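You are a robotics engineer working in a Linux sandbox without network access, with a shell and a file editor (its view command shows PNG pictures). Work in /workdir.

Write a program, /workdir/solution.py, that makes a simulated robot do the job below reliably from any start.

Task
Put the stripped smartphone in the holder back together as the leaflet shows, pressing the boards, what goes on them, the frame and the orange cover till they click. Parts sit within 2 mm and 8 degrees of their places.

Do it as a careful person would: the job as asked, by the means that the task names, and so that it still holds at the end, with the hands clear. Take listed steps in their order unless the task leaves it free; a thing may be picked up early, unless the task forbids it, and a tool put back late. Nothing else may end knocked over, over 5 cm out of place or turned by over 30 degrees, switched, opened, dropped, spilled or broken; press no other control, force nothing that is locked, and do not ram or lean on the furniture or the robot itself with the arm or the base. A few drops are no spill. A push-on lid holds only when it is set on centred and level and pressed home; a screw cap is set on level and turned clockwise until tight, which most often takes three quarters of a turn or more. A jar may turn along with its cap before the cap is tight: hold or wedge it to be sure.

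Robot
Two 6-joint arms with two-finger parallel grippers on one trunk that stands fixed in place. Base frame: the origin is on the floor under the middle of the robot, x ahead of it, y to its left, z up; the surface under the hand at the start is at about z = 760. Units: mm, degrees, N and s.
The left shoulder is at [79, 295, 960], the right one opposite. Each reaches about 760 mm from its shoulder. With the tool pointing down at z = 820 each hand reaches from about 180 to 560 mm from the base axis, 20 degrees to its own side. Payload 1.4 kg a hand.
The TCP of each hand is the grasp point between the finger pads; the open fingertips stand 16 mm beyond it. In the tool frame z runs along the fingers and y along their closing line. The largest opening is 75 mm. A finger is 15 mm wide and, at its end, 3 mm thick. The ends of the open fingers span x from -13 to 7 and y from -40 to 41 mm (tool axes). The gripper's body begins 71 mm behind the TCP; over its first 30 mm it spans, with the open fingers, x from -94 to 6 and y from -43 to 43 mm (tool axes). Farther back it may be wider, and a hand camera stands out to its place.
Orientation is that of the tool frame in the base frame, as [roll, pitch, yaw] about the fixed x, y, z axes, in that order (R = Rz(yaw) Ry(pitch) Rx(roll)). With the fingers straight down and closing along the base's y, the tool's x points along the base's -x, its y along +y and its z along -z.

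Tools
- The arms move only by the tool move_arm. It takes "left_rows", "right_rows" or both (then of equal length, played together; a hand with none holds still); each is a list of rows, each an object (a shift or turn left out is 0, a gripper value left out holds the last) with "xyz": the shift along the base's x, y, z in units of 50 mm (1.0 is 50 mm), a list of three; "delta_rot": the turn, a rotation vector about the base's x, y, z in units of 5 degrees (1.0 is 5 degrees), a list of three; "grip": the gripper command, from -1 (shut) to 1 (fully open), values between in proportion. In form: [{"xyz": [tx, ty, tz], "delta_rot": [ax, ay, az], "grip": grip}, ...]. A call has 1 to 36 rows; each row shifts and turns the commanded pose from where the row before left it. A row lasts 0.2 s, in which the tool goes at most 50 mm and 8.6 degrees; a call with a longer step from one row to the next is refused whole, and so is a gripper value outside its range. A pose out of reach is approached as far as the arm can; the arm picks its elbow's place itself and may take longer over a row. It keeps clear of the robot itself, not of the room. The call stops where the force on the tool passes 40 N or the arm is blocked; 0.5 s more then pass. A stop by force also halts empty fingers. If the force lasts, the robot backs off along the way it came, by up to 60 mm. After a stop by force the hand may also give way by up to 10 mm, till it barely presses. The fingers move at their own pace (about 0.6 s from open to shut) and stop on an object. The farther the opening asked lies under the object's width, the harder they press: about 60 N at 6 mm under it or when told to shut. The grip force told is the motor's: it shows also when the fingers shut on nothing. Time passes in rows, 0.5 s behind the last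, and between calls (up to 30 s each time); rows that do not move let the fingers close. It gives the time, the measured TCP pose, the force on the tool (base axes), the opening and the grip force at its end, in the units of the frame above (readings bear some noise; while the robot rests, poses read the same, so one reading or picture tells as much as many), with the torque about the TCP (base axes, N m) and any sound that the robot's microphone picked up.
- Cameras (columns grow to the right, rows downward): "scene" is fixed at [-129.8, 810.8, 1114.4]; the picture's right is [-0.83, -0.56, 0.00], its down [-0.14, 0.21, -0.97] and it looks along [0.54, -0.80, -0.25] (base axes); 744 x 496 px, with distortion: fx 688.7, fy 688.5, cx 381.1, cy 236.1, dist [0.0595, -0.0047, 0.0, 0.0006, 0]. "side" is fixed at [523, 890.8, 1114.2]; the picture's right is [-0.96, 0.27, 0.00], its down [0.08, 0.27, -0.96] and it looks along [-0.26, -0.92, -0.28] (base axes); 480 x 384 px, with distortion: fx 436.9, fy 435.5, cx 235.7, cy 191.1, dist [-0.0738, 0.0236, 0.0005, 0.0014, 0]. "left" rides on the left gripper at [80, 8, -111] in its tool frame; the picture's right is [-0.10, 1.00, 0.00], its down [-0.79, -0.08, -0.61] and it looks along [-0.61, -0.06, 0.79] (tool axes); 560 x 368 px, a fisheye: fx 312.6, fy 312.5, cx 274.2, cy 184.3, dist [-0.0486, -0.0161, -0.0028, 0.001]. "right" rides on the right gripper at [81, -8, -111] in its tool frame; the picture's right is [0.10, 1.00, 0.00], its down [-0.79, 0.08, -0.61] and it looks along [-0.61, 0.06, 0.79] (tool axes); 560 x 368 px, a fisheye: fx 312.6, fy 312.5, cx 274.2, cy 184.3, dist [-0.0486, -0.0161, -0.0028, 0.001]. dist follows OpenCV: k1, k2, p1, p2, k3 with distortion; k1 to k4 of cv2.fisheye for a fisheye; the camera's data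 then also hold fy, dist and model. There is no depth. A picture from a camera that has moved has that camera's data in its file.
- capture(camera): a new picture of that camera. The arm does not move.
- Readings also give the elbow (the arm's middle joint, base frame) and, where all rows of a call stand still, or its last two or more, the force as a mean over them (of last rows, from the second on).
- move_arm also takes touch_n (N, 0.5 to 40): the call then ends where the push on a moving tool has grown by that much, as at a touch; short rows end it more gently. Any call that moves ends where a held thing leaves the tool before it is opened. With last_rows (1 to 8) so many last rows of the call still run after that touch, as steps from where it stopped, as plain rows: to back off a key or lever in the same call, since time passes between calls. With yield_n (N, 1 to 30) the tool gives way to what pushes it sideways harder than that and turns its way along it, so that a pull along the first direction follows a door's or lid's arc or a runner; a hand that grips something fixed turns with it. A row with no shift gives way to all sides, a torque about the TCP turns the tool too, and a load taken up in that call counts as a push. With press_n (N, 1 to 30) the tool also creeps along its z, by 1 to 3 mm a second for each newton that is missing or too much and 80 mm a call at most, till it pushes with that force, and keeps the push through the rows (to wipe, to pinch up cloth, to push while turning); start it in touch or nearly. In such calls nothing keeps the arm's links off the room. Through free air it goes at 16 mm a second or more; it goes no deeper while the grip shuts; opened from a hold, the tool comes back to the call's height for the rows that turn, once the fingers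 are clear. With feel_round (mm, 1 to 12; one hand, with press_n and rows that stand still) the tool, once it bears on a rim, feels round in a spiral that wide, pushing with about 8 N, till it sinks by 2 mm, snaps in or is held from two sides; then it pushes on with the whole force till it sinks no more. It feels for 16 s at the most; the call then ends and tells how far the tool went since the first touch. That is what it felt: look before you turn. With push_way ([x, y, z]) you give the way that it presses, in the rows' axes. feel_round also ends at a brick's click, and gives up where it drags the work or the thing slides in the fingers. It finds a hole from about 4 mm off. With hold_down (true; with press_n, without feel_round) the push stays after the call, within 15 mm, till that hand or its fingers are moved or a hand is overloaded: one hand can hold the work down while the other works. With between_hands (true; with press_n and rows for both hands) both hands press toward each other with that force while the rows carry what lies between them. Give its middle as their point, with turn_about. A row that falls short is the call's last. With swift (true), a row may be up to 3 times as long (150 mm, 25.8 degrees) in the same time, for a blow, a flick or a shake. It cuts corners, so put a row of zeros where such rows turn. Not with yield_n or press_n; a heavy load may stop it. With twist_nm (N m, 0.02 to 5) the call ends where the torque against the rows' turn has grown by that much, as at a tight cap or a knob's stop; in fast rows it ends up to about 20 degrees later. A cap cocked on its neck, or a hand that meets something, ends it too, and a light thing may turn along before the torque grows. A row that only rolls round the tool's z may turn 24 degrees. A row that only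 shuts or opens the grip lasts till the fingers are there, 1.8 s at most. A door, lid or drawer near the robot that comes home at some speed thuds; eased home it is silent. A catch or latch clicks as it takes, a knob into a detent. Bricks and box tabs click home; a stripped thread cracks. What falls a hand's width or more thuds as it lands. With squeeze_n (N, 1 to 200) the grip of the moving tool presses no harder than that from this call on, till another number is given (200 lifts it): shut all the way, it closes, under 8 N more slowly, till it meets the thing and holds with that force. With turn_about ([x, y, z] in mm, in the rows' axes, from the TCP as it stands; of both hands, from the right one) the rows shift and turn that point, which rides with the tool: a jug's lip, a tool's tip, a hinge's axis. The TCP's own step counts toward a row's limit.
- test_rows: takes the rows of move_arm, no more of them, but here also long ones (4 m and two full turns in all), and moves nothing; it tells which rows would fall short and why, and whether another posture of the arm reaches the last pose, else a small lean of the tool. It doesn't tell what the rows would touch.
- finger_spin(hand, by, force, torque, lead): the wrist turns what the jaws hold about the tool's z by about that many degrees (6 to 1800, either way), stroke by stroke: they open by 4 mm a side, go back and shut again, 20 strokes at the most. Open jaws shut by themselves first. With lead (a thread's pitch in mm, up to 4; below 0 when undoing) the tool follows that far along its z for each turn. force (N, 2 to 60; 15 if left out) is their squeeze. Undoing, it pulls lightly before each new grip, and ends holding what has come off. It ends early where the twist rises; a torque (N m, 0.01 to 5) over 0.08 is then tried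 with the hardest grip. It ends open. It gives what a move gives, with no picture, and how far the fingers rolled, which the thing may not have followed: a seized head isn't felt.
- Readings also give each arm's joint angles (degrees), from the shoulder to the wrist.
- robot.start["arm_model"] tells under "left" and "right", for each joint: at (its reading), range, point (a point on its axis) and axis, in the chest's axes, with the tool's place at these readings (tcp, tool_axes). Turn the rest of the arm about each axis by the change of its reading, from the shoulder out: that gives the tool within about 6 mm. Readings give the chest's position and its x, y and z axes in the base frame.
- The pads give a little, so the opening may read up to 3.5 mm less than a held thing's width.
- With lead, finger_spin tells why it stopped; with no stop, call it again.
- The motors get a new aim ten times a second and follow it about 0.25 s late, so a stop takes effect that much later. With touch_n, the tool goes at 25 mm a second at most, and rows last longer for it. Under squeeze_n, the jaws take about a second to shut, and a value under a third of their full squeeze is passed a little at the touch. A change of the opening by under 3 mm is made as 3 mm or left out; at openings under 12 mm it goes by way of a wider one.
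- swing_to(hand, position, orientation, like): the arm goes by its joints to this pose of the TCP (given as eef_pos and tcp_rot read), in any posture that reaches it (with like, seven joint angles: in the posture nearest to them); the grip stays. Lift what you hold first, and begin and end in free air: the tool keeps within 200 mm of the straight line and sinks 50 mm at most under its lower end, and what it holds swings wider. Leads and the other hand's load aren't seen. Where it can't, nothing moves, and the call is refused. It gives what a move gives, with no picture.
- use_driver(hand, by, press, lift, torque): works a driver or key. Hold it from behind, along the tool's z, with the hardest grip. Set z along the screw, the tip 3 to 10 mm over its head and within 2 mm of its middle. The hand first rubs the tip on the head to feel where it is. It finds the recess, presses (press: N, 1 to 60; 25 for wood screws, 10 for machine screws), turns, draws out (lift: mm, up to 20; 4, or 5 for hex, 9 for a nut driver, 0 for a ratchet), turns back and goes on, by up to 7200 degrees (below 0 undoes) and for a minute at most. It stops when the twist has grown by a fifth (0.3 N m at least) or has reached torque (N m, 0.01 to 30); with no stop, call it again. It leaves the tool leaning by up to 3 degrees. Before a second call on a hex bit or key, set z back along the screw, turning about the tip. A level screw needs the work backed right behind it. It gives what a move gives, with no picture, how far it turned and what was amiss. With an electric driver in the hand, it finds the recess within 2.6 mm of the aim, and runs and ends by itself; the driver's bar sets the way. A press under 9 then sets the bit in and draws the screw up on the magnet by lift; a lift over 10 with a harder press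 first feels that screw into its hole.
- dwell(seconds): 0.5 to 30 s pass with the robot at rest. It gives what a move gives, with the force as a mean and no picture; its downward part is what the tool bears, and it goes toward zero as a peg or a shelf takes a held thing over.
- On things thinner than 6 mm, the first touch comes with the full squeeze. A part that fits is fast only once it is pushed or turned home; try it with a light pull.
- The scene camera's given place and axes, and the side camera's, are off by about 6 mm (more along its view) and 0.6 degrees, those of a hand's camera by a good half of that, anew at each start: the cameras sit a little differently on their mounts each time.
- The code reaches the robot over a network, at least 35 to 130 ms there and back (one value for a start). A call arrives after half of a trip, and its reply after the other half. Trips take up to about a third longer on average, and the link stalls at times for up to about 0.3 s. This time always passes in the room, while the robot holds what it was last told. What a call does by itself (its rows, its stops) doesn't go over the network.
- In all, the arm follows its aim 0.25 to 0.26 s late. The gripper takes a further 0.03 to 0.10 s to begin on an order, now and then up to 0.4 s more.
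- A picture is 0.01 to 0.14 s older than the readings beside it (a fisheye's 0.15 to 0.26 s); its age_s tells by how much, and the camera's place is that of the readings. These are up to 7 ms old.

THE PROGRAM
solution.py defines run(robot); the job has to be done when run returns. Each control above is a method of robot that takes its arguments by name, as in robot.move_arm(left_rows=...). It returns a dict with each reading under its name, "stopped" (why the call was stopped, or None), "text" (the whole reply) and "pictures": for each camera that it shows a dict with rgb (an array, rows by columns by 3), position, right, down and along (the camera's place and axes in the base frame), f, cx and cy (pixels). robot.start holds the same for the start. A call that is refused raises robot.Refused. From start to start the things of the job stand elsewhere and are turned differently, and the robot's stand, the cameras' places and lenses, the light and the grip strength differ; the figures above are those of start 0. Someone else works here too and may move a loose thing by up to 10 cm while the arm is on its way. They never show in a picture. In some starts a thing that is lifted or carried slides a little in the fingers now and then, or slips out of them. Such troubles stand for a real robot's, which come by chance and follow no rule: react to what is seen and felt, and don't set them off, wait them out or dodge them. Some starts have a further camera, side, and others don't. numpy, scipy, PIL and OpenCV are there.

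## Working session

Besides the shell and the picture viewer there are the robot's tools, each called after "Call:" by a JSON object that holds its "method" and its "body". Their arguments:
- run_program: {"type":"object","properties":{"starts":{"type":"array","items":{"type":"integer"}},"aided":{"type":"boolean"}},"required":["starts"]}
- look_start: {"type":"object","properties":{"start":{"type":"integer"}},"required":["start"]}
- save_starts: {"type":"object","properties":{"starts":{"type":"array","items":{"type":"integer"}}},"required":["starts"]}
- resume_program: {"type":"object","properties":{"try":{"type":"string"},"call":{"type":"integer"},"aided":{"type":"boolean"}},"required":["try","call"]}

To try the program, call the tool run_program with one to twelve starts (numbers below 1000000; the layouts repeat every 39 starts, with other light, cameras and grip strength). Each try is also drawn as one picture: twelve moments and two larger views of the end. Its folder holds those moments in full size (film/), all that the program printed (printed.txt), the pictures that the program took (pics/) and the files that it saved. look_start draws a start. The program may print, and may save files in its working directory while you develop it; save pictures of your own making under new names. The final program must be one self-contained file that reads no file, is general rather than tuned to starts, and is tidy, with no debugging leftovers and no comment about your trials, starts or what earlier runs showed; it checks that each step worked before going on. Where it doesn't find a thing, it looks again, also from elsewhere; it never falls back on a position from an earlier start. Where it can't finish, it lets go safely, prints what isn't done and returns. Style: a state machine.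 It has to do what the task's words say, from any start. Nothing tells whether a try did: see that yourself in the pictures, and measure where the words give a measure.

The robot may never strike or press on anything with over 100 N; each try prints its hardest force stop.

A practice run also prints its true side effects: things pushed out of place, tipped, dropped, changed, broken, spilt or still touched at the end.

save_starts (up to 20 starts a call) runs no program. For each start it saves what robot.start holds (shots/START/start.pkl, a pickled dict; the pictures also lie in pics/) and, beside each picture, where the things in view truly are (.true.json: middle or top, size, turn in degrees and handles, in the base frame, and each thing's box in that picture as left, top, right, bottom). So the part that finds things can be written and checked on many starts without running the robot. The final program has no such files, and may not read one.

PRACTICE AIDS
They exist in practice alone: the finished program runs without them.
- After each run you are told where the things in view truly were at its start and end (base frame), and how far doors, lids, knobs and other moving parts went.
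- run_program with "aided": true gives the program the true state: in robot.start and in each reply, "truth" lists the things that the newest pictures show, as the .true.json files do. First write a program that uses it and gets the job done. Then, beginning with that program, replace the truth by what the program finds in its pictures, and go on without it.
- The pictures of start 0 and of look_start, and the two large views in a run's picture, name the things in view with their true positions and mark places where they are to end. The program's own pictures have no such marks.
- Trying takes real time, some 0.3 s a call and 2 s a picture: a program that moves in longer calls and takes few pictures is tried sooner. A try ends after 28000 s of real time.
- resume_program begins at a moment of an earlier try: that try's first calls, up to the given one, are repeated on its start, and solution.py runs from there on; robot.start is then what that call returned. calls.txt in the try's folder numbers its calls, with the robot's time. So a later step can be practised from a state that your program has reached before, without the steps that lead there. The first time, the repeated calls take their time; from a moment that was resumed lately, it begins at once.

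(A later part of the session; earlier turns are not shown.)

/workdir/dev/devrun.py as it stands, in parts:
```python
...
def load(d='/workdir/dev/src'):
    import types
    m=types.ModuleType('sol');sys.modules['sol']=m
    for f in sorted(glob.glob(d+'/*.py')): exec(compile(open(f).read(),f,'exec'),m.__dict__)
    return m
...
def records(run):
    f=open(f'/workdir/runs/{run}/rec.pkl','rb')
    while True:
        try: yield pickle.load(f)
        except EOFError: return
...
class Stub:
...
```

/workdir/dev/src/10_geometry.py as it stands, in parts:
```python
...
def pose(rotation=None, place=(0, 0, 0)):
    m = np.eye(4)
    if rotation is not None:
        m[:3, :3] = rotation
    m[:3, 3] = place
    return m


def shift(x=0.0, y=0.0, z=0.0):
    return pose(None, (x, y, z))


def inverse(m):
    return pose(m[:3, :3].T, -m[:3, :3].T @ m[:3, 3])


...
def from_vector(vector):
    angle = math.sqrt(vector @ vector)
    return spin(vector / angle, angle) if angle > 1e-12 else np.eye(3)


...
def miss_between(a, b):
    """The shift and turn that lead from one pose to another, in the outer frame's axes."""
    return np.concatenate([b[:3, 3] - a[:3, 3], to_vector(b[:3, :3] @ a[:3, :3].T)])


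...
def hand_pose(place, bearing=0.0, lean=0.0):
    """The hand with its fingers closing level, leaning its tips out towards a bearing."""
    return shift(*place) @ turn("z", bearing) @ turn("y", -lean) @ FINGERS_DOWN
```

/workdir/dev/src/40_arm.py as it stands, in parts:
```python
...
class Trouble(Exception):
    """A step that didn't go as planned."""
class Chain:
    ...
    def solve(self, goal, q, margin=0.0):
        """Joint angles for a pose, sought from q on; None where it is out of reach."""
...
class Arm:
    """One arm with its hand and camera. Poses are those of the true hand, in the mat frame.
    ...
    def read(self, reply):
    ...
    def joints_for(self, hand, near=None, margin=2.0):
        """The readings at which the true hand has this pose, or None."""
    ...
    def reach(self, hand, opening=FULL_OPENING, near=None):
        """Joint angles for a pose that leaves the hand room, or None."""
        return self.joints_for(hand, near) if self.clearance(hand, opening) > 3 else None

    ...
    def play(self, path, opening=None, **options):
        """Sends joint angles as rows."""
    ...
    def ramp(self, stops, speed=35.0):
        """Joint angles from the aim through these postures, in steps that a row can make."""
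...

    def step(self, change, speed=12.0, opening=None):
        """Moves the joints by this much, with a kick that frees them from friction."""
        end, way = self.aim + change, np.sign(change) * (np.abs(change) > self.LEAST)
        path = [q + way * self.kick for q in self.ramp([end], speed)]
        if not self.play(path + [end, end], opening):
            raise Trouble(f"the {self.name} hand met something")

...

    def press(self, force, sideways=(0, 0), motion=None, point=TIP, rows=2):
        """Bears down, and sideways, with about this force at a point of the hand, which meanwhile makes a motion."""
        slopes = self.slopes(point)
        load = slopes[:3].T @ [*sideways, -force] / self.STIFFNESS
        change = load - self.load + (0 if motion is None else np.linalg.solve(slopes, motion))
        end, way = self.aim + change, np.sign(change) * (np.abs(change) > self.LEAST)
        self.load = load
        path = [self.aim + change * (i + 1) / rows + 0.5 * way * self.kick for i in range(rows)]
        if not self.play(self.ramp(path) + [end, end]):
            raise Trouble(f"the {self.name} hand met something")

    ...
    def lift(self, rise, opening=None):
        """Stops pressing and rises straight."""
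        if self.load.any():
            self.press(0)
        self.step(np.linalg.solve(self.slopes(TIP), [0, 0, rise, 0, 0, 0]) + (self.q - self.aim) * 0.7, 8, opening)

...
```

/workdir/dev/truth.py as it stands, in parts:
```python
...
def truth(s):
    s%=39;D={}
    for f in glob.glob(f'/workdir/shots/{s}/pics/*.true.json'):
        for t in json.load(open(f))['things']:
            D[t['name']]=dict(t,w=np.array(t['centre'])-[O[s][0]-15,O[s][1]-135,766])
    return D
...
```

```bash
cd /workdir; cat dev/src/30_view.py dev/src/35_find.py dev/src/50_grasp.py dev/pre.py dev/devrun.py
```

```text
# ---------------------------------------------------------------- pictures

class View:
    """A picture with its lens and its camera's pose."""

    def __init__(self, picture):
        self.rgb = picture["rgb"]
        self.focal = np.array([picture["f"], picture.get("fy", picture["f"])])
        self.centre = np.array([picture["cx"], picture["cy"]])
        self.dist = np.array(picture.get("dist", np.zeros(5)), float)
        self.fisheye = picture.get("model") == "fisheye"
        axes = np.array([picture["right"], picture["down"], picture["along"]]).T
        self.camera = pose(Rotation.from_matrix(axes).as_matrix(), picture["position"])
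        self.free = np.zeros(self.rgb.shape[:2], bool)
        self.free[4:-4, 4:-4] = True
        self.tints = None

    def lens(self, points):
        """Pixels of points in the camera's frame."""
        k, flat, depth = self.dist, points[..., :2], points[..., 2:]
        if self.fisheye:
            radius = np.linalg.norm(flat, axis=-1, keepdims=True) + 1e-9
            angle = np.minimum(np.arctan2(radius, depth), 1.3)
            a2 = angle * angle
            flat = flat * angle * (1 + a2 * (k[0] + a2 * (k[1] + a2 * (k[2] + a2 * k[3])))) / radius
        else:
            flat = np.clip(flat / np.maximum(depth, 1e-3), -1.2, 1.2)
            r2 = (flat * flat).sum(-1, keepdims=True)
            flat = flat * (1 + r2 * (k[0] + r2 * k[1]))
        return flat * self.focal + self.centre

    def pixels(self, points):
        return self.lens(apply(inverse(self.camera), points))

    def shows(self, pixels):
        rows, columns = self.free.shape
        u = np.clip(np.rint(pixels[..., 0]).astype(int), 0, columns - 1)
        v = np.clip(np.rint(pixels[..., 1]).astype(int), 0, rows - 1)
        return self.free[v, u]

    def colours(self, pixels, image=None):
        flat = pixels.astype(np.float32).reshape(-1, pixels.shape[-2], 2)
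        image = self.rgb.astype(np.float32) if image is None else image
        parts = [cv2.remap(image, flat[i:i + 30000], None, cv2.INTER_LINEAR) for i in range(0, len(flat), 30000)]
        return np.concatenate(parts).reshape(*pixels.shape[:-1], -1)

    def plan(self, x, y, z):
        """Colours on a level grid (rows x, columns y), and where they are seen."""
        pixels = self.pixels(np.stack(np.broadcast_arrays(x[:, None], y[None], z), -1))
        return self.colours(pixels), self.shows(pixels)

    def hide_hand(self, mount, opening, margin):
        hidden = np.zeros(self.free.shape, np.uint8)
        for side in (-1, 1):
            corners = self.lens(apply(inverse(mount), finger_corners(opening, side)))
            for piece in (corners[:12], corners[8:]):
                cv2.fillConvexPoly(hidden, cv2.convexHull(np.rint(16 * piece).astype(np.int32)), 1, shift=4)
        hidden = cv2.dilate(hidden, cv2.getStructuringElement(cv2.MORPH_ELLIPSE, (2 * margin + 1,) * 2))
        v, u = np.indices(hidden.shape)
        self.free = (hidden == 0) & (np.hypot(u - self.centre[0], v - self.centre[1]) < 0.9 * self.focal[0])
        self.free &= (v > 3) & (v < self.centre[1] + 0.3 * self.focal[1]) & (u > 3) & (u < u.max() - 3)


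def find_edges(view, placed, edges, reach):
    """Looks across each visible model edge for the picture's edge.

    Returns its offsets (pixels), their strengths, and the offsets' slopes for a twist of the model.
    """
    to_camera = inverse(view.camera) @ placed
    sight = unit(inverse(to_camera)[:3, 3] - edges[:, :3])
    edges = edges[((sight * edges[:, 12:15]).sum(1) > 0.03) | ((sight * edges[:, 15:18]).sum(1) > 0.03)]
    points = apply(to_camera, edges[:, :3])
    pixels = view.lens(points)
    seen = view.shows(pixels)
    edges, points, pixels = edges[seen], points[seen], pixels[seen]
    if not len(edges):
        return np.zeros(0), np.zeros(0), np.zeros((0, 6))
    slopes = np.stack([view.lens(points + 0.01 * axis) - pixels for axis in to_camera[:3, :3].T], 1) / 0.01
    along = unit((slopes * edges[:, 3:6, None]).sum(1))
    across = np.stack([-along[:, 1], along[:, 0]], 1)
    across *= np.where(((slopes * edges[:, 6:9, None]).sum(1) * across).sum(1) < 0, -1, 1)[:, None]
    steps = np.arange(-reach - 1, reach + 1.01, 0.5)
    grid = (pixels[:, None, None] + steps[:, None, None] * across[:, None, None]
            + np.array([-1.0, 0, 1])[:, None] * along[:, None, None]).astype(np.float32)
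    profile = cv2.remap(view.rgb.astype(np.float32), grid.reshape(len(edges), -1, 2), None, cv2.INTER_CUBIC)
    profile = profile.reshape(len(edges), len(steps), 3, 3).mean(2)
    change, steps = profile[:, 2:] - profile[:, :-2], steps[1:-1]
    size = np.linalg.norm(change, axis=2) + 1e-6
    expected = np.maximum((change * edges[:, None, 9:12]).sum(2), 0) ** 2 / size
    response = np.where(edges[:, 9:12].any(1)[:, None], expected, size)
    before, middle, after = response[:, :-2], response[:, 1:-1], response[:, 2:]
    merit = np.where((middle >= before) & (middle >= after), middle, 0) * np.exp(-0.5 * (steps[1:-1] / reach) ** 2)
    best = np.arange(len(edges)), merit.argmax(1)
    a, b, c = before[best], middle[best], after[best]
    offsets = steps[1:-1][best[1]] + 0.25 * np.clip((a - c) / (a - 2 * b + c - 1e-9), -1, 1)
    slopes = (slopes * across[:, None]).sum(2)
    return offsets, np.where(merit[best] > 0, b, 0), np.hstack([slopes, np.cross(edges[:, :3], slopes)])


@dataclass
class Fit:
    pose: np.ndarray
    information: np.ndarray
    matched: float      # how many sample points lie on an edge of the picture
    share: float        # and what part of the visible ones that is


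def fit_edges(sights, start, information, reaches, expected=None):
    """The pose at which edge models lie best on their pictures; sights are (view, edges) pairs."""
    expected = start if expected is None else expected
    placed, total, matched, count = start, information, 0.0, 0
    for reach in reaches:
        offsets, strengths, slopes = map(np.concatenate, zip(*(
            find_edges(view, placed, edges, reach) for view, edges in sights)))
        trust = strengths ** 2 / (strengths ** 2 + 6.0 ** 2)
        strayed, twist = to_twist(inverse(expected) @ placed), np.zeros(6)
        for width in (0.8, 0.6, 0.4, 0.3, 0.3):
            weights = 4 * trust / (1 + ((offsets - slopes @ twist) / max(width * reach, 0.5)) ** 2) ** 2
            total = (slopes * weights[:, None]).T @ slopes + information
            twist = np.linalg.solve(total, slopes.T @ (weights * offsets) - information @ strayed)
        placed = placed @ from_twist(twist)
        matched, count = (trust * (np.abs(offsets - slopes @ twist) < 0.7)).sum(), len(offsets)
    return Fit(placed, total, matched, matched / max(count, 1))


def blueness(colours):
    """From 0 to 1: how much a colour is the mat's."""
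    red, green, blue = np.moveaxis(colours, -1, 0)
    cool = (np.minimum(green, blue) - red) / (np.maximum(green, blue) + 25)
    even = green / (blue + 1)
    return np.clip((cool - 0.14) / 0.14, 0, 1) * np.clip((even - 0.58) / 0.1, 0, 1) * np.clip((1.25 - even) / 0.15, 0, 1)


def find_mat(views, height):
    """The mat frame in the base frame, roughly, from pictures whose cameras are in the base frame."""
    cell, best = 5.0, (0.0, None)
    x, y = np.arange(-100, 1100, cell), np.arange(-800, 800, cell)
    votes = np.zeros((len(x), len(y)), np.float32)
    for view in views:
        colours, seen = view.plan(x, y, height)
        blue = blueness(colours)
        votes += seen * (blue - 0.5 * (1 - blue) * (colours[..., 0] > 1.3 * colours[..., 2] + 10) - 0.1)
    u, v = np.meshgrid(np.arange(-50, 51) * cell, np.arange(-80, 81) * cell, indexing="ij")
    for bearing in range(-12, 13, 2):
        local = apply(turn("z", -bearing), np.stack([u, v, 0 * u], -1))
        depth = np.minimum.reduce([local[..., 0] - MAT[0], MAT[1] - local[..., 0],
                                   local[..., 1] - MAT[2], MAT[3] - local[..., 1]])
        pattern = (np.clip(depth / cell, -1, 1) * (depth > -40)).astype(np.float32)
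        scores = cv2.matchTemplate(votes, pattern, cv2.TM_CCORR) / (pattern > 0).sum()
        i, j = np.unravel_index(scores.argmax(), scores.shape)
        if scores[i, j] > best[0]:
            best = scores[i, j], shift(x[i + 50], y[j + 80], height) @ turn("z", bearing)
    return best[1] if best[0] > 0.25 else None


def find_bench(view):
    """Guesses at the bench's pose in a view whose camera pose may be far off."""
    cell = 2.0
    x, y = np.arange(-260, 150, cell), np.arange(-400, 400, cell)
    u, v = np.meshgrid(x[20:-20], y[20:-20], indexing="ij")
    low, low_seen = view.plan(x, y, 0.0)
    high, high_seen = view.plan(x, y, JAW_Z)
    blue = (blueness(low) - 0.5) * low_seen
    yellow = np.clip(5 * (high[..., 1] - high[..., 2]) / (high.sum(-1) + 30), 0, 1) * high_seen
    guesses = []
    for bearing in (-6, -3, 0, 3, 6):
        a, b, _ = np.moveaxis(apply(turn("z", -bearing), np.stack([u, v, 0 * u], -1)), -1, 0)
        depth = np.minimum.reduce([a - MAT[0], MAT[1] - a, b - MAT[2], MAT[3] - b])
        jaws = sum(((a > x0 - 1) & (a < x1 + 1) & (b > y0) & (b < y1)) for x0, x1, y0, y1 in JAWS).astype(np.float32)
        patterns = ((blue, np.clip(depth / 6, -1, 1) * (np.abs(depth) < 25)),
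                    (yellow, 12 * (cv2.GaussianBlur(jaws, (0, 0), 1) - cv2.GaussianBlur(jaws, (0, 0), 3))))
        scores = [cv2.matchTemplate(image.astype(np.float32), pattern.astype(np.float32), cv2.TM_CCORR)
                  for image, pattern in patterns]
        for score in (scores[0] + scores[1], scores[1]):
            i, j = np.unravel_index(score.argmax(), score.shape)
            guesses.append(shift((i - 20) * cell, (j - 20) * cell) @ turn("z", bearing))
    return guesses


# ---------------------------------------------------------------- finding parts

def over_mat(points):
    """How far points lie within the mat's outline (negative outside)."""
    x, y = points[..., 0], points[..., 1]
    return np.minimum(np.minimum(x - MAT[0], MAT[1] - x), np.minimum(y - MAT[2], MAT[3] - y))


def tints(view):
    """A picture's colours as Paint gives them, with the mat as the standard of light."""
    image = view.rgb.astype(np.float32)
    mat = (blueness(image) > 0.9) & view.free
    if mat.sum() < 200:
        mat = view.free
    else:
        cast = np.median(image[mat][:, 1] / image[mat][:, 2]) / 0.84
        image *= np.float32([1 / cast, 1, cast])
    light = image[..., 1:].mean(2)
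    total, share = (cv2.GaussianBlur(cv2.resize(np.float32(a), None, fx=1 / 8, fy=1 / 8, interpolation=cv2.INTER_AREA), (0, 0), 3)
                    for a in (light * mat, mat))
    level = cv2.resize((total + 0.02 * np.median(light[mat])) / (share + 0.02), light.shape[::-1])
    red, green, blue = np.moveaxis(image / (level[..., None] + 1), 2, 0)
    whole = red + green + blue + 0.2
    return np.dstack([np.log(whole / 3), (red - green) / whole, (green - blue) / whole]).astype(np.float32)


def likeness(tint, paint):
    centre, spread = np.float32(paint.value).reshape(2, 3)
    return np.exp(-0.5 * (((tint - centre) / spread) ** 2).sum(-1))


class Plan:
    """A view as seen from straight above, with each cell's evidence for each paint."""

    def __init__(self, view, middle, reach, cell=0.7):
        self.eye, self.cell, self.view = view.camera[:3, 3], cell, view
        x, y = (np.arange(m - r, m + r, cell) for m, r in zip(middle[:2], np.broadcast_to(reach, 2)))
        self.origin = np.array([x[0], y[0]])
        self.ground = np.stack(np.broadcast_arrays(x[:, None], y[None], 0.0), -1)
        pixels = view.pixels(self.ground)
        if view.tints is None:
            view.tints = tints(view)
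        self.tint, self.seen = view.colours(pixels, view.tints), view.shows(pixels)
        self.seen[[0, -1]] = self.seen[:, [0, -1]] = False
        depth = over_mat(self.ground)
        self.plain = np.maximum(likeness(self.tint, Paint.MAT) * (depth > -8), (depth < 6) * np.maximum(
            likeness(self.tint, Paint.TABLE), likeness(self.tint, Paint.WOOD)))
        self.evidence = np.zeros((len(PAINTS), *self.seen.shape), np.float32)
        self.known = set()

    def cells(self, points):
        scale = self.eye[2] / (self.eye[2] - points[..., 2:])
        return (self.eye[:2] + (points[..., :2] - self.eye[:2]) * scale - self.origin) / self.cell

    def cover(self, points):
        """The cells behind a convex thing."""
        mask = np.zeros(self.seen.shape, np.uint8)
        cv2.fillConvexPoly(mask, cv2.convexHull(np.rint(self.cells(points)[:, ::-1]).astype(np.int32)), 1)
        return mask > 0

    def leave_out(self, mask):
        self.seen &= ~mask
        self.evidence[:, mask] = 0

    def weigh(self, part, poses, shifts):
        """The evidence for a part at each pose (rows) moved by each level shift (columns)."""
        for index in set(part.samples[:, 7].astype(int)) - self.known:
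            self.evidence[index] = self.seen * np.log((likeness(self.tint, PAINTS[index]) + 0.015) / (self.plain + 0.04))
            self.known.add(index)
        scores = []
        for placed in poses:
            points, normals = apply(placed, part.samples[:, :3]), part.samples[:, 3:6] @ placed[:3, :3].T
            sight = self.eye - points - [*shifts.mean(0), 0]
            areas = part.samples[:, 6] * (sight * normals).sum(1) / sight[:, 2]
            areas *= np.where(normals[:, 2] > 0.5, 1, 0.5)
            facing = areas > 0.1 * part.samples[:, 6]
            scale = self.eye[2] / (self.eye[2] - points[facing, 2]) / self.cell
            u, v = (np.clip((self.cells(points[facing])[:, i] + shifts[:, i, None] * scale + 0.5).astype(int), 0, size - 1)
                    for i, size in enumerate(self.seen.shape))
            scores.append(self.evidence[part.samples[facing, 7].astype(int), u, v] @ areas[facing] / areas[facing].sum())
        return np.array(scores)


def resting(part, facing, place):
    """The pose of a part with this rotation whose middle is over a place whose z bears it."""
    rotation = facing[:3, :3]
    lowest = ((part.corners - part.middle) @ rotation[2]).min()
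    return shift(place[0], place[1], place[2] - lowest) @ pose(rotation) @ shift(*-part.middle)


def search(plan, part, around, reach, bearings, facing=np.eye(4)):
    """The best pose of a part within reach of a place, and the evidence for it."""
    step = np.clip(min(part.half) / 3, 1.2, 4)
    spread = np.arange(-reach, reach + 0.1, step)
    shifts = np.stack(np.meshgrid(spread, spread), -1).reshape(-1, 2)
    fine = np.stack(np.meshgrid(*[np.linspace(-1, 1, 5)] * 2), -1).reshape(-1, 2)
    around, swing = np.array(around, float), np.ptp(bearings) / max(len(bearings) - 1, 1)
    for _ in range(3):
        poses = [resting(part, turn("z", bearing) @ facing, around) for bearing in bearings]
        scores = plan.weigh(part, poses, shifts)
        i, j = np.unravel_index(scores.argmax(), scores.shape)
        around[:2] += shifts[j]
        found = scores[i, j], shift(*shifts[j]) @ poses[i]
        bearings, shifts = bearings[i] + swing * np.linspace(-1, 1, 5), step * fine
        step, swing = step / 2.5, swing / 2.5
    return found


def fit_part(views, part, start, information, reaches=(3, 2, 1.5), expected=None):
    sights = [(view, part.edges_from(apply(inverse(start), view.camera[:3, 3]))) for view in views]
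    return fit_edges(sights, start, information, reaches, expected)


# ---------------------------------------------------------------- grasps

def finger_points(opening):
    """Points over the lower ends of both fingers."""
    zs, backs, thicks = np.array(FINGER_SECTIONS)[::-1].T
    rows = []
    for z in TIP_Z - np.array([0, 1.5, 3, 5, 7.5, 10, 14, 18, 23, 29, 36]):
        back, thick = np.interp(z, zs, backs), np.interp(z, zs, thicks)
        rows += itertools.product(np.linspace(back, TIP_HALF, 7), opening / 2 + np.linspace(0, thick, 3), [z])
    return np.vstack([rows, np.array(rows) * [1, -1, 1]])


def tip_corners(opening):
    return np.array(list(itertools.product((-TIP_HALF, TIP_HALF), np.outer((-1, 1), opening / 2 + np.array([0, TIP_THICK])).flat,
                                           [TIP_Z])))


def gap_to(points, obstacles):
    """The least distance of points from blocks, given as (pose, [low corners, high corners]) pairs."""
    gap = math.inf
    for placed, blocks in obstacles:
        local = apply(inverse(placed), points)[:, None]
        beyond = np.maximum(blocks[:, 0] - local, local - blocks[:, 1])
        gap = min(gap, (np.linalg.norm(np.maximum(beyond, 0), axis=2) + np.minimum(beyond.max(2), 0)).min())
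    return gap


@dataclass
class Grasp:
    grip: Grip
    hand: np.ndarray        # in the part's frame
    lean: float
    cost: float


def make_grasp(part, grip, bearing, lean, floors):
    """Lays the pads on a grip's faces as fully as may be.

    The floors are pairs of an upward direction in the part's frame and the height over the part's
    lowest point that the fingertips have to keep in it.
    """
    attitude = hand_pose((0, 0, 0), bearing, lean)
    along = np.eye(3)[1 - grip.axis]
    half = np.array([min(grip.length / 2, 14), np.ptp(grip.z) / 2])
    middle = np.array([*grip.middle, np.mean(grip.z)])
    basis = np.array([along, UP])
    face = (np.indices((15, 7)).reshape(2, -1).T + 0.5) / (15, 7) * 2 * half - half
    places = np.indices((41, 61)).reshape(2, -1).T * (0.5, 0.25) - (10, 7.5)
    origins = middle + places @ basis - TIP_Z * attitude[:3, 2]
    corners = apply(attitude, tip_corners(grip.width))
    for up, height in floors:
        kept = origins @ up + (corners @ up).min() >= (part.corners @ up).min() + height
        origins = origins[kept]
    if not len(origins):
        return None
    x, _, z = np.moveaxis((middle + face @ basis - origins[:, None]) @ attitude[:3, :3], 2, 0)
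    inside = np.clip(np.minimum.reduce([TIP_Z - z, TIP_HALF - x, 0.75 * (x + TIP_HALF) + 0.66 * (TIP_Z - z)]) / 0.8 + 0.5, 0, 1)
    areas = inside.mean(1) * 4 * half.prod()
    off = np.abs(inside @ face[:, 0]) / (inside.sum(1) + 1e-6)
    merits = np.sqrt(np.minimum(areas, 45)) - 0.5 * off + 0.02 * origins[:, 2]
    best = merits.argmax()
    if areas[best] < 3:
        return None
    return Grasp(grip, shift(*origins[best]) @ attitude, lean, grip.cost - merits[best])
import sys; sys.path.insert(0,'/workdir/dev')
import devrun,pickle,time
from truth import truth
S=devrun.load(); globals().update({k:v for k,v in S.__dict__.items() if not k.startswith('__')})
np.set_printoptions(precision=2,suppress=True,linewidth=200)
_log=[]
def P(*a):
    if not _log: _log.append(open('log.txt','w'))
    print(*a,file=_log[0],flush=True)
OUT=[]
def keep(v,*tag): v.tag=tag;OUT.append(v);return v
def save(): pickle.dump([v.__dict__|{'fit':None} for v in OUT],open('views.pkl','wb'))
def setup(robot,which=(0,1)):
    arms=[Arm(robot,n) for n in('left','right')]
    mat=find_mat([View(p) for p in robot.start['pictures'].values()],766)
    for a in arms: a.base=inverse(mat)
    for a in arms[::-1]: a.park()
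    for a in [arms[i] for i in which]:
        V=[];k=0
        for x,y,b,l in [(-90,0,0,0),(-70,110,0,-10),(-70,250,15,-10),(-150,260,0,-15),(-150,100,-20,-15),(-40,30,-30,20)]:
            q=None
            for ll in (0,10,20,30):
                if q is None: q=a.reach(hand_pose((x,y*a.side,100),b*a.side,l+ll))
            if q is None: continue
            a.travel(q,(70,20,45)[k%3]);k+=1;V.append(a.capture())
        f=a.find_mount(V);P('mount',f.matched,f.share,to_twist(f.pose))
        for v in V: keep(a.locate(v,BENCH_EDGES),a.name,'survey')
        a.park()
    return arms
"""dev harness: loads src/*.py into one namespace, records every call"""
import glob,pickle,os,time,sys,traceback
sys.path.insert(0,'/workdir/dev')
def load(d='/workdir/dev/src'):
    import types
    m=types.ModuleType('sol');sys.modules['sol']=m
    for f in sorted(glob.glob(d+'/*.py')): exec(compile(open(f).read(),f,'exec'),m.__dict__)
    return m
class Rec:
    def __init__(s,robot):
        s.robot=robot;s.start=robot.start;s.Refused=robot.Refused;s.n=0;s.f=open('rec.pkl','wb');s.put('start',{},robot.start);s.t=0;s.truth=robot.start.get('truth')
    def put(s,name,kw,r): pickle.dump((name,kw,r),s.f);s.f.flush()
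    def __getattr__(s,name):
        def call(**kw):
            s.n+=1
            try: r=getattr(s.robot,name)(**kw)
            except s.Refused as e: s.put(name,kw,{'refused':str(e)}); raise
            s.t=r.get('t',s.t);s.put(name,kw,r)
            if r.get('truth'): s.truth=r['truth']
            return r
        return call
def records(run):
    f=open(f'/workdir/runs/{run}/rec.pkl','rb')
    while True:
        try: yield pickle.load(f)
        except EOFError: return
def startno(): return int(os.getcwd().split('start')[-1].split('_')[0])
class Stub:
    def __init__(s,start): s.start={k:v for k,v in start.items()}
```

```bash
cd /workdir; cat runs/019_start32/printed.txt | head -60; ls runs/019_start32
```

```text
calls.txt
film
film.png
log.txt
pics
printed.txt
rec.pkl
solution.py
```

```bash
cd /workdir; cat runs/019_start32/log.txt; cat runs/019_start4/log.txt; cat runs/019_start32/calls.txt | cut -c1-200 | head -120
```

```text
mount 649.3089903155367 0.8432584289812165 [ 2.16  0.9  -0.07  0.01  0.   -0.01]
selfie camera bearing 0 lean 0 t 21.8
  touch 0.8575068623919861 0.48044554598911304 [-2.7  0.9  4.1]
  at grasp True 9 [ 0.14  0.34 -0.41  0.08  0.05 -0.11]
  shut 7.9 [-0.63  0.48 -0.24 -0.   -0.12 -0.1 ]
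  held 0.78 [-0.1  -0.01 -0.02  0.11  0.95 -0.21] vs plan [ 0.05 -0.01 -0.42  0.11  0.95 -0.21]
  bay [-3.42 -3.12 -1.19 -0.6   0.49 -0.02]
  way [1. 1.] hover [-49.35 -48.81 -21.13] landed [-49.05 -49.55 -21.4 ] [ 3.3  2.  13.5]
     drag 0 [-49.   -49.2  -21.76] [-49.28 -48.73 -21.88] [-49.13 -48.7  -22.1 ] [-49.16 -48.47 -22.52] [-2.8 -2.4 20.8]
     drag 1 [-49.56 -48.81 -21.92] [-49.71 -48.34 -22.23] [-49.85 -47.96 -22.26] [-49.77 -47.74 -22.39] [-2.1 -2.9 20.6]
trouble the right hand met something
mount 669.5156184894586 0.8695008032330631 [-4.74  0.8   0.41  0.   -0.01  0.  ]
logic board bearing 90 lean 0 t 22.2
  at grasp True 6 [-0.18  0.35  0.09 -0.11 -0.01 -0.08]
  shut 49.0 [ 0.01  0.15 -0.11 -0.05 -0.06 -0.06]
  held 0.63 [ 0.07  0.63 -0.02  0.11  0.09  0.09] vs plan [0.07 0.44 0.07 0.11 0.09 0.09]
1 1.5 s move_arm
2 3.0 s move_arm
3 6.4 s move_arm
4 6.5 s capture
5 8.4 s move_arm
6 8.6 s capture
7 10.6 s move_arm
8 10.8 s capture
9 12.4 s move_arm
10 12.5 s capture
11 14.8 s move_arm
12 14.9 s capture
13 17.2 s move_arm
14 17.3 s capture
15 21.8 s move_arm
16 25.3 s move_arm
17 25.5 s capture
18 27.0 s move_arm
19 28.2 s move_arm
20 29.5 s move_arm
21 30.7 s move_arm
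22 30.8 s capture
23 32.5 s move_arm
24 34.0 s move_arm
25 35.6 s move_arm
26 36.8 s move_arm
27 37.0 s capture
28 38.2 s move_arm
29 39.5 s move_arm
30 40.7 s move_arm
31 42.0 s move_arm
32 43.2 s move_arm
33 44.5 s move_arm
34 45.7 s move_arm
35 46.9 s move_arm
36 48.2 s move_arm
37 50.6 s move_arm
38 52.4 s move_arm
39 52.6 s capture
40 55.5 s move_arm
41 55.6 s capture
42 56.9 s move_arm
43 57.0 s capture
44 58.8 s move_arm
45 60.2 s move_arm
46 60.3 s capture
47 61.8 s move_arm
48 63.2 s move_arm
49 65.7 s move_arm
50 66.9 s move_arm
51 68.2 s move_arm
52 68.3 s capture
53 69.8 s move_arm
54 70.6 s move_arm
55 72.1 s move_arm
56 73.9 s move_arm
57 76.3 s move_arm
58 80.2 s move_arm
59 82.2 s move_arm
60 83.0 s move_arm
61 83.9 s move_arm
62 84.7 s move_arm
63 89.4 s move_arm
64 93.9 s move_arm
65 94.1 s capture
66 95.8 s move_arm
67 97.2 s move_arm
68 98.7 s move_arm
69 100.1 s move_arm
70 101.5 s move_arm
71 103.0 s move_arm
72 104.4 s move_arm
73 105.9 s move_arm
74 107.3 s move_arm
75 109.1 s move_arm
```

```bash
cd /workdir; cat > /tmp/a.py <<'E'
import sys; sys.path.insert(0,'/workdir/dev')
import devrun,numpy as np
np.set_printoptions(precision=2,suppress=True,linewidth=200)
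for i,(n,kw,r) in enumerate(devrun.records('019_start32')):
    if 44<=i<=66 and n=='move_arm':
        rows=kw['right_rows']
        print(i,len(rows),np.sum([x['xyz'] for x in rows],0)*50,np.sum([x['delta_rot'] for x in rows],0)*5,'|',r['right_eef_pos'],r['right_tcp_rot'],r['right_joint angles'],r['right_force'],r['stopped'])
E
python3 /tmp/a.py
```

```text
44 5 [-0.84 -1.31 -8.1 ] [-0.42  0.24  0.01] | [407.1, -80.0, 804.0] [-176.8, -0.2, -178.6] [30.5, 49.4, 0.0, 74.8, 57.6, 92.7, 29.1] [2.9, 1.6, 1.8] None
45 4 [-1.24 -1.89 -7.81] [-0.59  0.33  0.01] | [407.1, -80.1, 803.7] [-176.7, -0.3, -178.6] [30.5, 49.5, 0.0, 74.6, 57.7, 92.8, 29.1] [-3.9, -1.7, 3.7] None
47 4 [ 2.09  3.2  13.05] [ 1.02 -0.58 -0.01] | [408.0, -79.4, 806.0] [-176.8, -0.4, -178.6] [30.5, 49.6, 0.0, 74.0, 58.3, 92.7, 29.1] [-1.6, -1.1, -0.4] None
48 4 [ 0.41 -0.36 10.54] [-0.23  0.19 -0.08] | [410.8, -79.1, 814.5] [-176.7, -0.4, -178.7] [30.3, 49.5, 0.0, 72.1, 60.3, 92.7, 29.1] [-0.1, 0.6, 0.0] None
49 9 [-23.74  74.97  -0.04] [ 0.72 -0.91  0.15] | [385.3, -7.8, 813.9] [-177.1, 0.2, -178.6] [39.3, 54.1, 0.0, 63.7, 63.9, 92.4, 38.0] [-3.2, -2.2, -0.6] None
50 3 [8.62 4.59 1.82] [ 0.27 -0.49  0.05] | [396.2, 0.4, 819.8] [-177.8, 1.3, -178.7] [39.3, 55.9, 0.0, 58.6, 65.8, 92.5, 38.0] [-1.9, -1.5, -0.9] None
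51 3 [-2.13 -3.4  -4.05] [-0.47  0.62  0.1 ] | [393.0, -3.0, 814.3] [-177.2, 0.5, -178.5] [39.2, 56.2, 0.0, 59.5, 65.6, 92.5, 37.7] [-0.1, -0.4, -0.2] None
53 4 [-8.65 -7.51 -0.42] [-8.43  8.57  0.03] | [382.8, -11.3, 812.4] [-169.3, -8.3, -179.1] [39.5, 70.5, 0.0, 35.1, 87.5, 93.3, 38.2] [3.3, 3.6, 0.4] None
54 4 [ 4.87  3.41 -0.8 ] [-0.31 -0.17  0.25] | [382.8, -11.3, 812.4] [-169.3, -8.3, -179.1] [39.5, 70.5, 0.0, 35.1, 87.5, 93.3, 38.2] [3.1, 2.1, 0.4] None
55 4 [-6.06 -5.64 -3.03] [-0.31 -0.17  0.25] | [378.9, -15.7, 809.8] [-169.4, -7.9, -179.0] [39.4, 66.9, 0.0, 42.7, 83.1, 93.4, 38.1] [-0.6, 0.6, 0.0] None
56 6 [-21.2  -17.13  -4.29] [-0.51  0.28  0.17] | [351.2, -38.5, 794.5] [-167.1, -9.8, -179.0] [39.7, 60.0, 0.0, 60.7, 74.9, 94.0, 38.1] [2.1, 1.9, -0.9] None
57 8 [-39.32 -32.75   1.92] [ 1.73 -1.57 -0.14] | [313.4, -70.2, 800.5] [-169.0, -7.7, -178.8] [39.6, 45.0, 0.0, 86.7, 61.1, 93.9, 38.0] [0.7, 0.0, -1.7] None
58 16 [-98.41 -81.7  -28.76] [-0.23  0.65 -0.1 ] | [262.3, -113.5, 784.0] [-177.1, 1.9, -179.0] [39.1, 24.3, 0.0, 123.4, 32.6, 93.4, 38.2] [4.9, 4.2, 8.6] None
59 31 [-234.3  -194.66  -28.68] [-8.69 10.17  0.34] | [254.5, -119.7, 780.7] [178.1, 8.0, -179.7] [39.1, 17.3, 0.0, 134.5, 20.8, 93.5, 38.5] [8.6, 4.0, 21.1] None
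60 36 [-277.33 -234.11   52.39] [-13.61  16.22   0.62] | [253.1, -120.4, 780.5] [178.2, 7.8, -179.7] [39.1, 17.3, 0.0, 134.5, 21.0, 93.4, 38.5] [7.8, 5.1, 20.6] None
61 31 [-183.84 -157.86  126.18] [-13.44  16.01   0.52] | [252.2, -120.8, 780.5] [178.3, 7.5, -179.7] [39.2, 17.3, 0.0, 134.5, 21.3, 93.4, 38.5] [7.9, 4.2, 21.7] None
62 20 [-29.14 -27.43 147.56] [-13.19  15.88   0.44] | [251.4, -121.4, 780.8] [178.4, 7.4, -179.7] [39.1, 17.2, 0.0, 134.5, 21.5, 93.3, 38.5] [6.7, 4.6, 20.3] None
63 25 [131.87 109.64 103.28] [-13.06  15.77   0.37] | [270.2, -111.7, 866.4] [-156.5, -23.7, 178.7] [38.8, 45.5, 0.0, 80.2, 87.0, 93.9, 36.2] [-2.6, -2.1, -0.8] None
64 19 [  95.91   78.22 -109.33] [ 11.48 -15.49   0.86] | [349.0, -45.7, 788.0] [-164.3, -12.7, -177.7] [39.6, 63.9, 0.0, 56.4, 79.2, 95.0, 36.4] [-4.9, -5.0, 8.7] None
66 5 [-2.05 -2.44 -8.  ] [ 0.19 -0.53  0.1 ] | [349.0, -46.9, 787.5] [-165.4, -12.1, -177.0] [39.5, 62.2, 0.0, 59.3, 76.7, 94.7, 35.7] [3.3, 2.0, 13.5] None
```

```bash
cd /workdir
python3 - <<'E'
import re
s=open('dev/src/40_arm.py').read()
a=s.index('    def step(self');b=s.index('    def press(self')
new='''    def step(self, stops, speed=12.0, opening=None):
        """Moves the aim through these postures, with a kick that frees the joints from friction."""
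        end = stops[-1]
        change = end - ([self.aim] + stops)[-2]
        way = np.sign(change) * (np.abs(change) > self.LEAST)
        path = self.ramp([q + way * self.kick for q in self.ramp(stops, speed)])
        if not self.play(path + [end, end], opening):
            raise Trouble(f"the {self.name} hand met something")

    def line(self, goal, point=TIP):
        """Postures that carry a point of the hand straight to where it is in a pose."""
        start, stops = self.hand @ shift(*point), [self.q]
        miss = miss_between(start, goal @ shift(*point))
        count = math.ceil(max(np.linalg.norm(miss[:3]) / 12, np.linalg.norm(miss[3:]) / (3 * DEG), 0.1))
        for part in np.arange(1, count + 1) / count:
            there = pose(from_vector(part * miss[3:]) @ start[:3, :3], start[:3, 3] + part * miss[:3])
            stops.append(self.joints_for(there @ shift(*-point), stops[-1], 1.0))
            if stops[-1] is None:
                raise Trouble(f"the {self.name} arm doesn't reach that far")
        return stops[1:]

    def glide(self, goal, point=TIP, speed=12.0, opening=None):
        self.aim = self.q.copy()
        self.step(self.line(goal, point), speed, opening)

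    def servo(self, goal, mm, degrees=1.0, point=TIP, tries=10):
        """Brings a point of the hand to where it is in a pose near by; tells whether it got within the tolerance."""
        tolerance = np.concatenate([np.broadcast_to(mm, 3), np.broadcast_to(degrees, 3) * DEG])
        weights = tolerance[:3].min() / tolerance
        for count in range(tries + 1):
            miss = miss_between(self.hand @ shift(*point), goal @ shift(*point))
            self.aim, self.count = self.q.copy(), count
            if np.abs(miss / tolerance).max() < 1 + max(count - tries / 2, 0) / tries:
                return True
            if count == tries:
                return False
            if np.linalg.norm(miss[:3]) > 5 or np.linalg.norm(miss[3:]) > 2.5 * DEG:
                self.glide(goal, point)
                continue
            slopes = self.slopes(point) * weights[:, None]
            reluctance = np.diag(np.array([0.2, 0.3, 1, 0.6, 1, 0.8]) * (1 if count else 0.3) / DEG) ** 2
            change = np.linalg.solve(slopes.T @ slopes + reluctance, slopes.T @ (weights * miss))
            before = self.q
            self.step([self.aim + change * (0.7 if count else 0.9)])
            made, asked = (self.q - before) * np.sign(change), np.abs(change) > 1.5 * self.LEAST
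            self.kick *= np.where(asked & (made < 0.2 * np.abs(change)), 1.08, 1)
            self.kick *= np.where(asked & (made > 1.5 * np.abs(change) + self.LEAST), 0.88, 1)
            self.kick = np.clip(self.kick, 0.6 * self.KICK, 1.7 * self.KICK)

'''
s=s[:a]+new+s[b:]
s=s.replace('''        self.step(np.linalg.solve(self.slopes(TIP), [0, 0, rise, 0, 0, 0]) + (self.q - self.aim) * 0.7, 8, opening)''',
'''        self.aim = self.q + 0.7 * (self.aim - self.q)
        self.step(self.line(shift(z=rise) @ self.hand), 8, opening)''')
open('dev/src/40_arm.py','w').write(s)
E
cat dev/truth.py; python3 - <<'E'
import sys; sys.path.insert(0,'/workdir/dev')
from pre import *
import pickle
st=pickle.load(open('/workdir/shots/32/start.pkl','rb'))
a=Arm(devrun.Stub(st),'right');a.base=inverse(shift(410,-10,766))
t=time.time()
for i in range(50): q=a.reach(hand_pose((0,i,40),0,10))
print((time.time()-t)/50,q/DEG)
t=time.time()
for i in range(50): q=a.reach(hand_pose((300,i,40),0,10))
print((time.time()-t)/50,q)
print(a.chain.points,a.chain.axes,a.chain.zero/DEG,a.chain.tool,sep='\n')
print(truth(32))
E
```

```text
import json,glob,numpy as np
from cam import O
def truth(s):
    s%=39;D={}
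    for f in glob.glob(f'/workdir/shots/{s}/pics/*.true.json'):
        for t in json.load(open(f))['things']:
            D[t['name']]=dict(t,w=np.array(t['centre'])-[O[s][0]-15,O[s][1]-135,766])
    return D
if __name__=='__main__':
    TT=[truth(s) for s in range(39)]
    for n in TT[0]:
        W=np.array([t[n]['w'] for t in TT]);B=np.array([t[n]['centre'] for t in TT])
        if W[:,0].std()<1: continue
        d=np.minimum(np.hypot(B[:,0]-60,B[:,1]-300),np.hypot(B[:,0]-60,B[:,1]+300))
        print(n,'x',W[:,0].min(),W[:,0].max(),'y',W[:,1].min(),W[:,1].max(),'reach',np.sort(d)[[0,-3,-2,-1]].round())
        print('    odd',[(s,*t[n]['w'].astype(int).tolist(),int(t[n]['yaw']),t[n]['tilt']) for s,t in enumerate(TT) if t[n]['tilt'] or t[n]['w'][2]<2])
        print('    far',[(s,*t[n]['w'][:2].astype(int).tolist()) for s,t in enumerate(TT) if t[n]['w'][0]>40 and abs(t[n]['w'][1])<240])
    def corners(t):
        a=np.radians(t['yaw']);R=np.array([[np.cos(a),-np.sin(a)],[np.sin(a),np.cos(a)]]);u=np.linspace(-.5,.5,41)
        p=np.vstack([np.c_[u,u*0+k] for k in(-.5,.5)]+[np.c_[u*0+k,u] for k in(-.5,.5)])*t['size'][:2]
        return p@R.T+t['w'][:2]
    G=[]
    for s,t in enumerate(TT):
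        t=dict(t,holder=dict(yaw=0,size=[80,177],w=np.zeros(3)));N=list(t);C={n:corners(t[n]) for n in N}
        for i,a in enumerate(N):
            for b in N[:i]:
                d=np.linalg.norm(C[a][:,None]-C[b][None],axis=2).min()
                if d<6: G.append((round(float(d),1),s,a[:6],b[:6]))
    print(sorted(G))
0.0011529254913330079 [42.67 57.22 57.27 58.06 96.22 42.32]
0.00015376567840576173 None
[[  60.22 -299.78  919.2 ]
 [  79.82 -303.77  960.1 ]
 [  61.32 -299.98 1223.4 ]
 [ 304.64 -350.28 1266.8 ]
 [ 343.34 -358.36 1192.8 ]
 [ 304.74 -350.08 1157.5 ]]
[[ 0.    0.    1.  ]
 [ 0.2   0.98  0.  ]
 [ 0.2   0.98  0.  ]
 [ 0.2   0.98  0.  ]
 [-0.98  0.2  -0.  ]
 [ 0.    0.01 -1.  ]]
[-11.71  -4.1   97.96  86.13  89.67 -12.46]
[[  -1.     -0.01    0.    260.94]
 [  -0.01    1.      0.01 -350.  ]
 [  -0.      0.01   -1.   1026.4 ]
 [   0.      0.      0.      1.  ]]
{'earpiece': {'name': 'earpiece', 'centre': [338.0, -252.0, 769.0], 'size': [7.0, 14.0, 6.0], 'yaw': -101.0, 'tilt': 0, 'foot_top_z': [766.0, 771.0], 'box': [1, 133, 7, 143], 'w': array([ -72., -192.,    3.])}, 'selfie camera': {'name': 'selfie camera', 'centre': [452.0, -255.0, 769.0], 'size': [9.0, 9.0, 6.0], 'yaw': 55.0, 'tilt': 0, 'foot_top_z': [766.0, 771.0], 'box': [21, 181, 25, 187], 'w': array([  42., -195.,    3.])}, 'headphone module': {'name': 'headphone module', 'centre': [205.0, -109.0, 763.0], 'size': [13.0, 8.0, 6.0], 'yaw': -156.0, 'tilt': 0, 'foot_top_z': [760.0, 766.0], 'box': [20, 48, 30, 61], 'w': array([-205.,  -49.,   -3.])}, 'vibration motor': {'name': 'vibration motor', 'centre': [356.0, -220.0, 769.0], 'size': [10.0, 10.0, 6.0], 'yaw': 75.0, 'tilt': 0, 'foot_top_z': [766.0, 771.0], 'box': [11, 140, 16, 146], 'w': array([ -54., -160.,    3.])}, 'slim battery': {'name': 'slim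 battery', 'centre': [291.0, -315.0, 769.0], 'size': [52.0, 48.0, 6.0], 'yaw': 171.0, 'tilt': 0, 'foot_top_z': [766.0, 772.0], 'box': [-25, 107, -3, 140], 'w': array([-119., -255.,    3.])}, 'logic board': {'name': 'logic board', 'centre': [425.0, 75.0, 776.0], 'size': [35.0, 50.0, 7.0], 'yaw': -90.0, 'tilt': 0, 'foot_top_z': [773.0, 779.0], 'box': [122, 141, 153, 174], 'w': array([ 15., 135.,  10.])}, 'charging board': {'name': 'charging board', 'centre': [440.0, -195.0, 776.0], 'size': [22.0, 28.0, 6.0], 'yaw': -90.0, 'tilt': 0, 'foot_top_z': [773.0, 779.0], 'box': [28, 173, 40, 185], 'w': array([  30., -135.,   10.])}, 'main camera': {'name': 'main camera', 'centre': [350.0, 208.0, 769.0], 'size': [12.0, 12.0, 7.0], 'yaw': -33.0, 'tilt': 0, 'foot_top_z': [766.0, 773.0], 'box': [206, 90, 220, 103], 'w': array([-60., 268.,   3.])}, 'wide camera': {'name': 'wide camera', 'centre': [486.0, 210.0, 769.0], 'size': [10.0, 10.0, 6.0], 'yaw': 26.0, 'tilt': 0, 'foot_top_z': [766.0, 772.0], 'box': [227, 179, 237, 188], 'w': array([ 76., 270.,   3.])}, 'shield can': {'name': 'shield can', 'centre': [260.0, 75.0, 775.0], 'size': [14.0, 15.0, 4.0], 'yaw': -90.0, 'tilt': 0, 'foot_top_z': [773.0, 777.0], 'box': [100, 45, 116, 61], 'w': array([-150.,  135.,    9.])}, 'sim reader': {'name': 'sim reader', 'centre': [260.0, -45.0, 775.0], 'size': [15.0, 13.0, 4.0], 'yaw': -90.0, 'tilt': 0, 'foot_top_z': [773.0, 777.0], 'box': [44, 69, 56, 81], 'w': array([-150.,   15.,    9.])}, 'loudspeaker': {'name': 'loudspeaker', 'centre': [322.0, 19.0, 769.0], 'size': [18.0, 12.0, 6.0], 'yaw': 98.0, 'tilt': 0, 'foot_top_z': [766.0, 772.0], 'box': [83, 93, 97, 106], 'w': array([-88.,  79.,   3.])}, 'link strip': {'name': 'link strip', 'centre': [218.0, -163.0, 766.0], 'size': [73.0, 7.0, 5.0], 'yaw':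 -126.0, 'tilt': 5, 'foot_top_z': [760.0, 772.0], 'box': [-5, 52, 26, 90], 'w': array([-192., -103.,    0.])}, 'connector clip': {'name': 'connector clip', 'centre': [313.0, -135.0, 775.0], 'size': [9.0, 30.0, 4.0], 'yaw': -90.0, 'tilt': 0, 'foot_top_z': [773.0, 776.0], 'box': [21, 106, 34, 126], 'w': array([-97., -75.,   9.])}, 'mid frame': {'name': 'mid frame', 'centre': [261.0, 214.0, 771.0], 'size': [137.0, 56.0, 11.0], 'yaw': 59.0, 'tilt': 0, 'foot_top_z': [766.0, 777.0], 'box': [143, -15, 267, 76], 'w': array([-149.,  274.,    5.])}, 'rear cover': {'name': 'rear cover', 'centre': [410.0, -363.0, 771.0], 'size': [140.0, 59.0, 11.0], 'yaw': 34.0, 'tilt': 0, 'foot_top_z': [766.0, 777.0], 'box': [-23, 141, 15, 200], 'w': array([   0., -303.,    5.])}}
```

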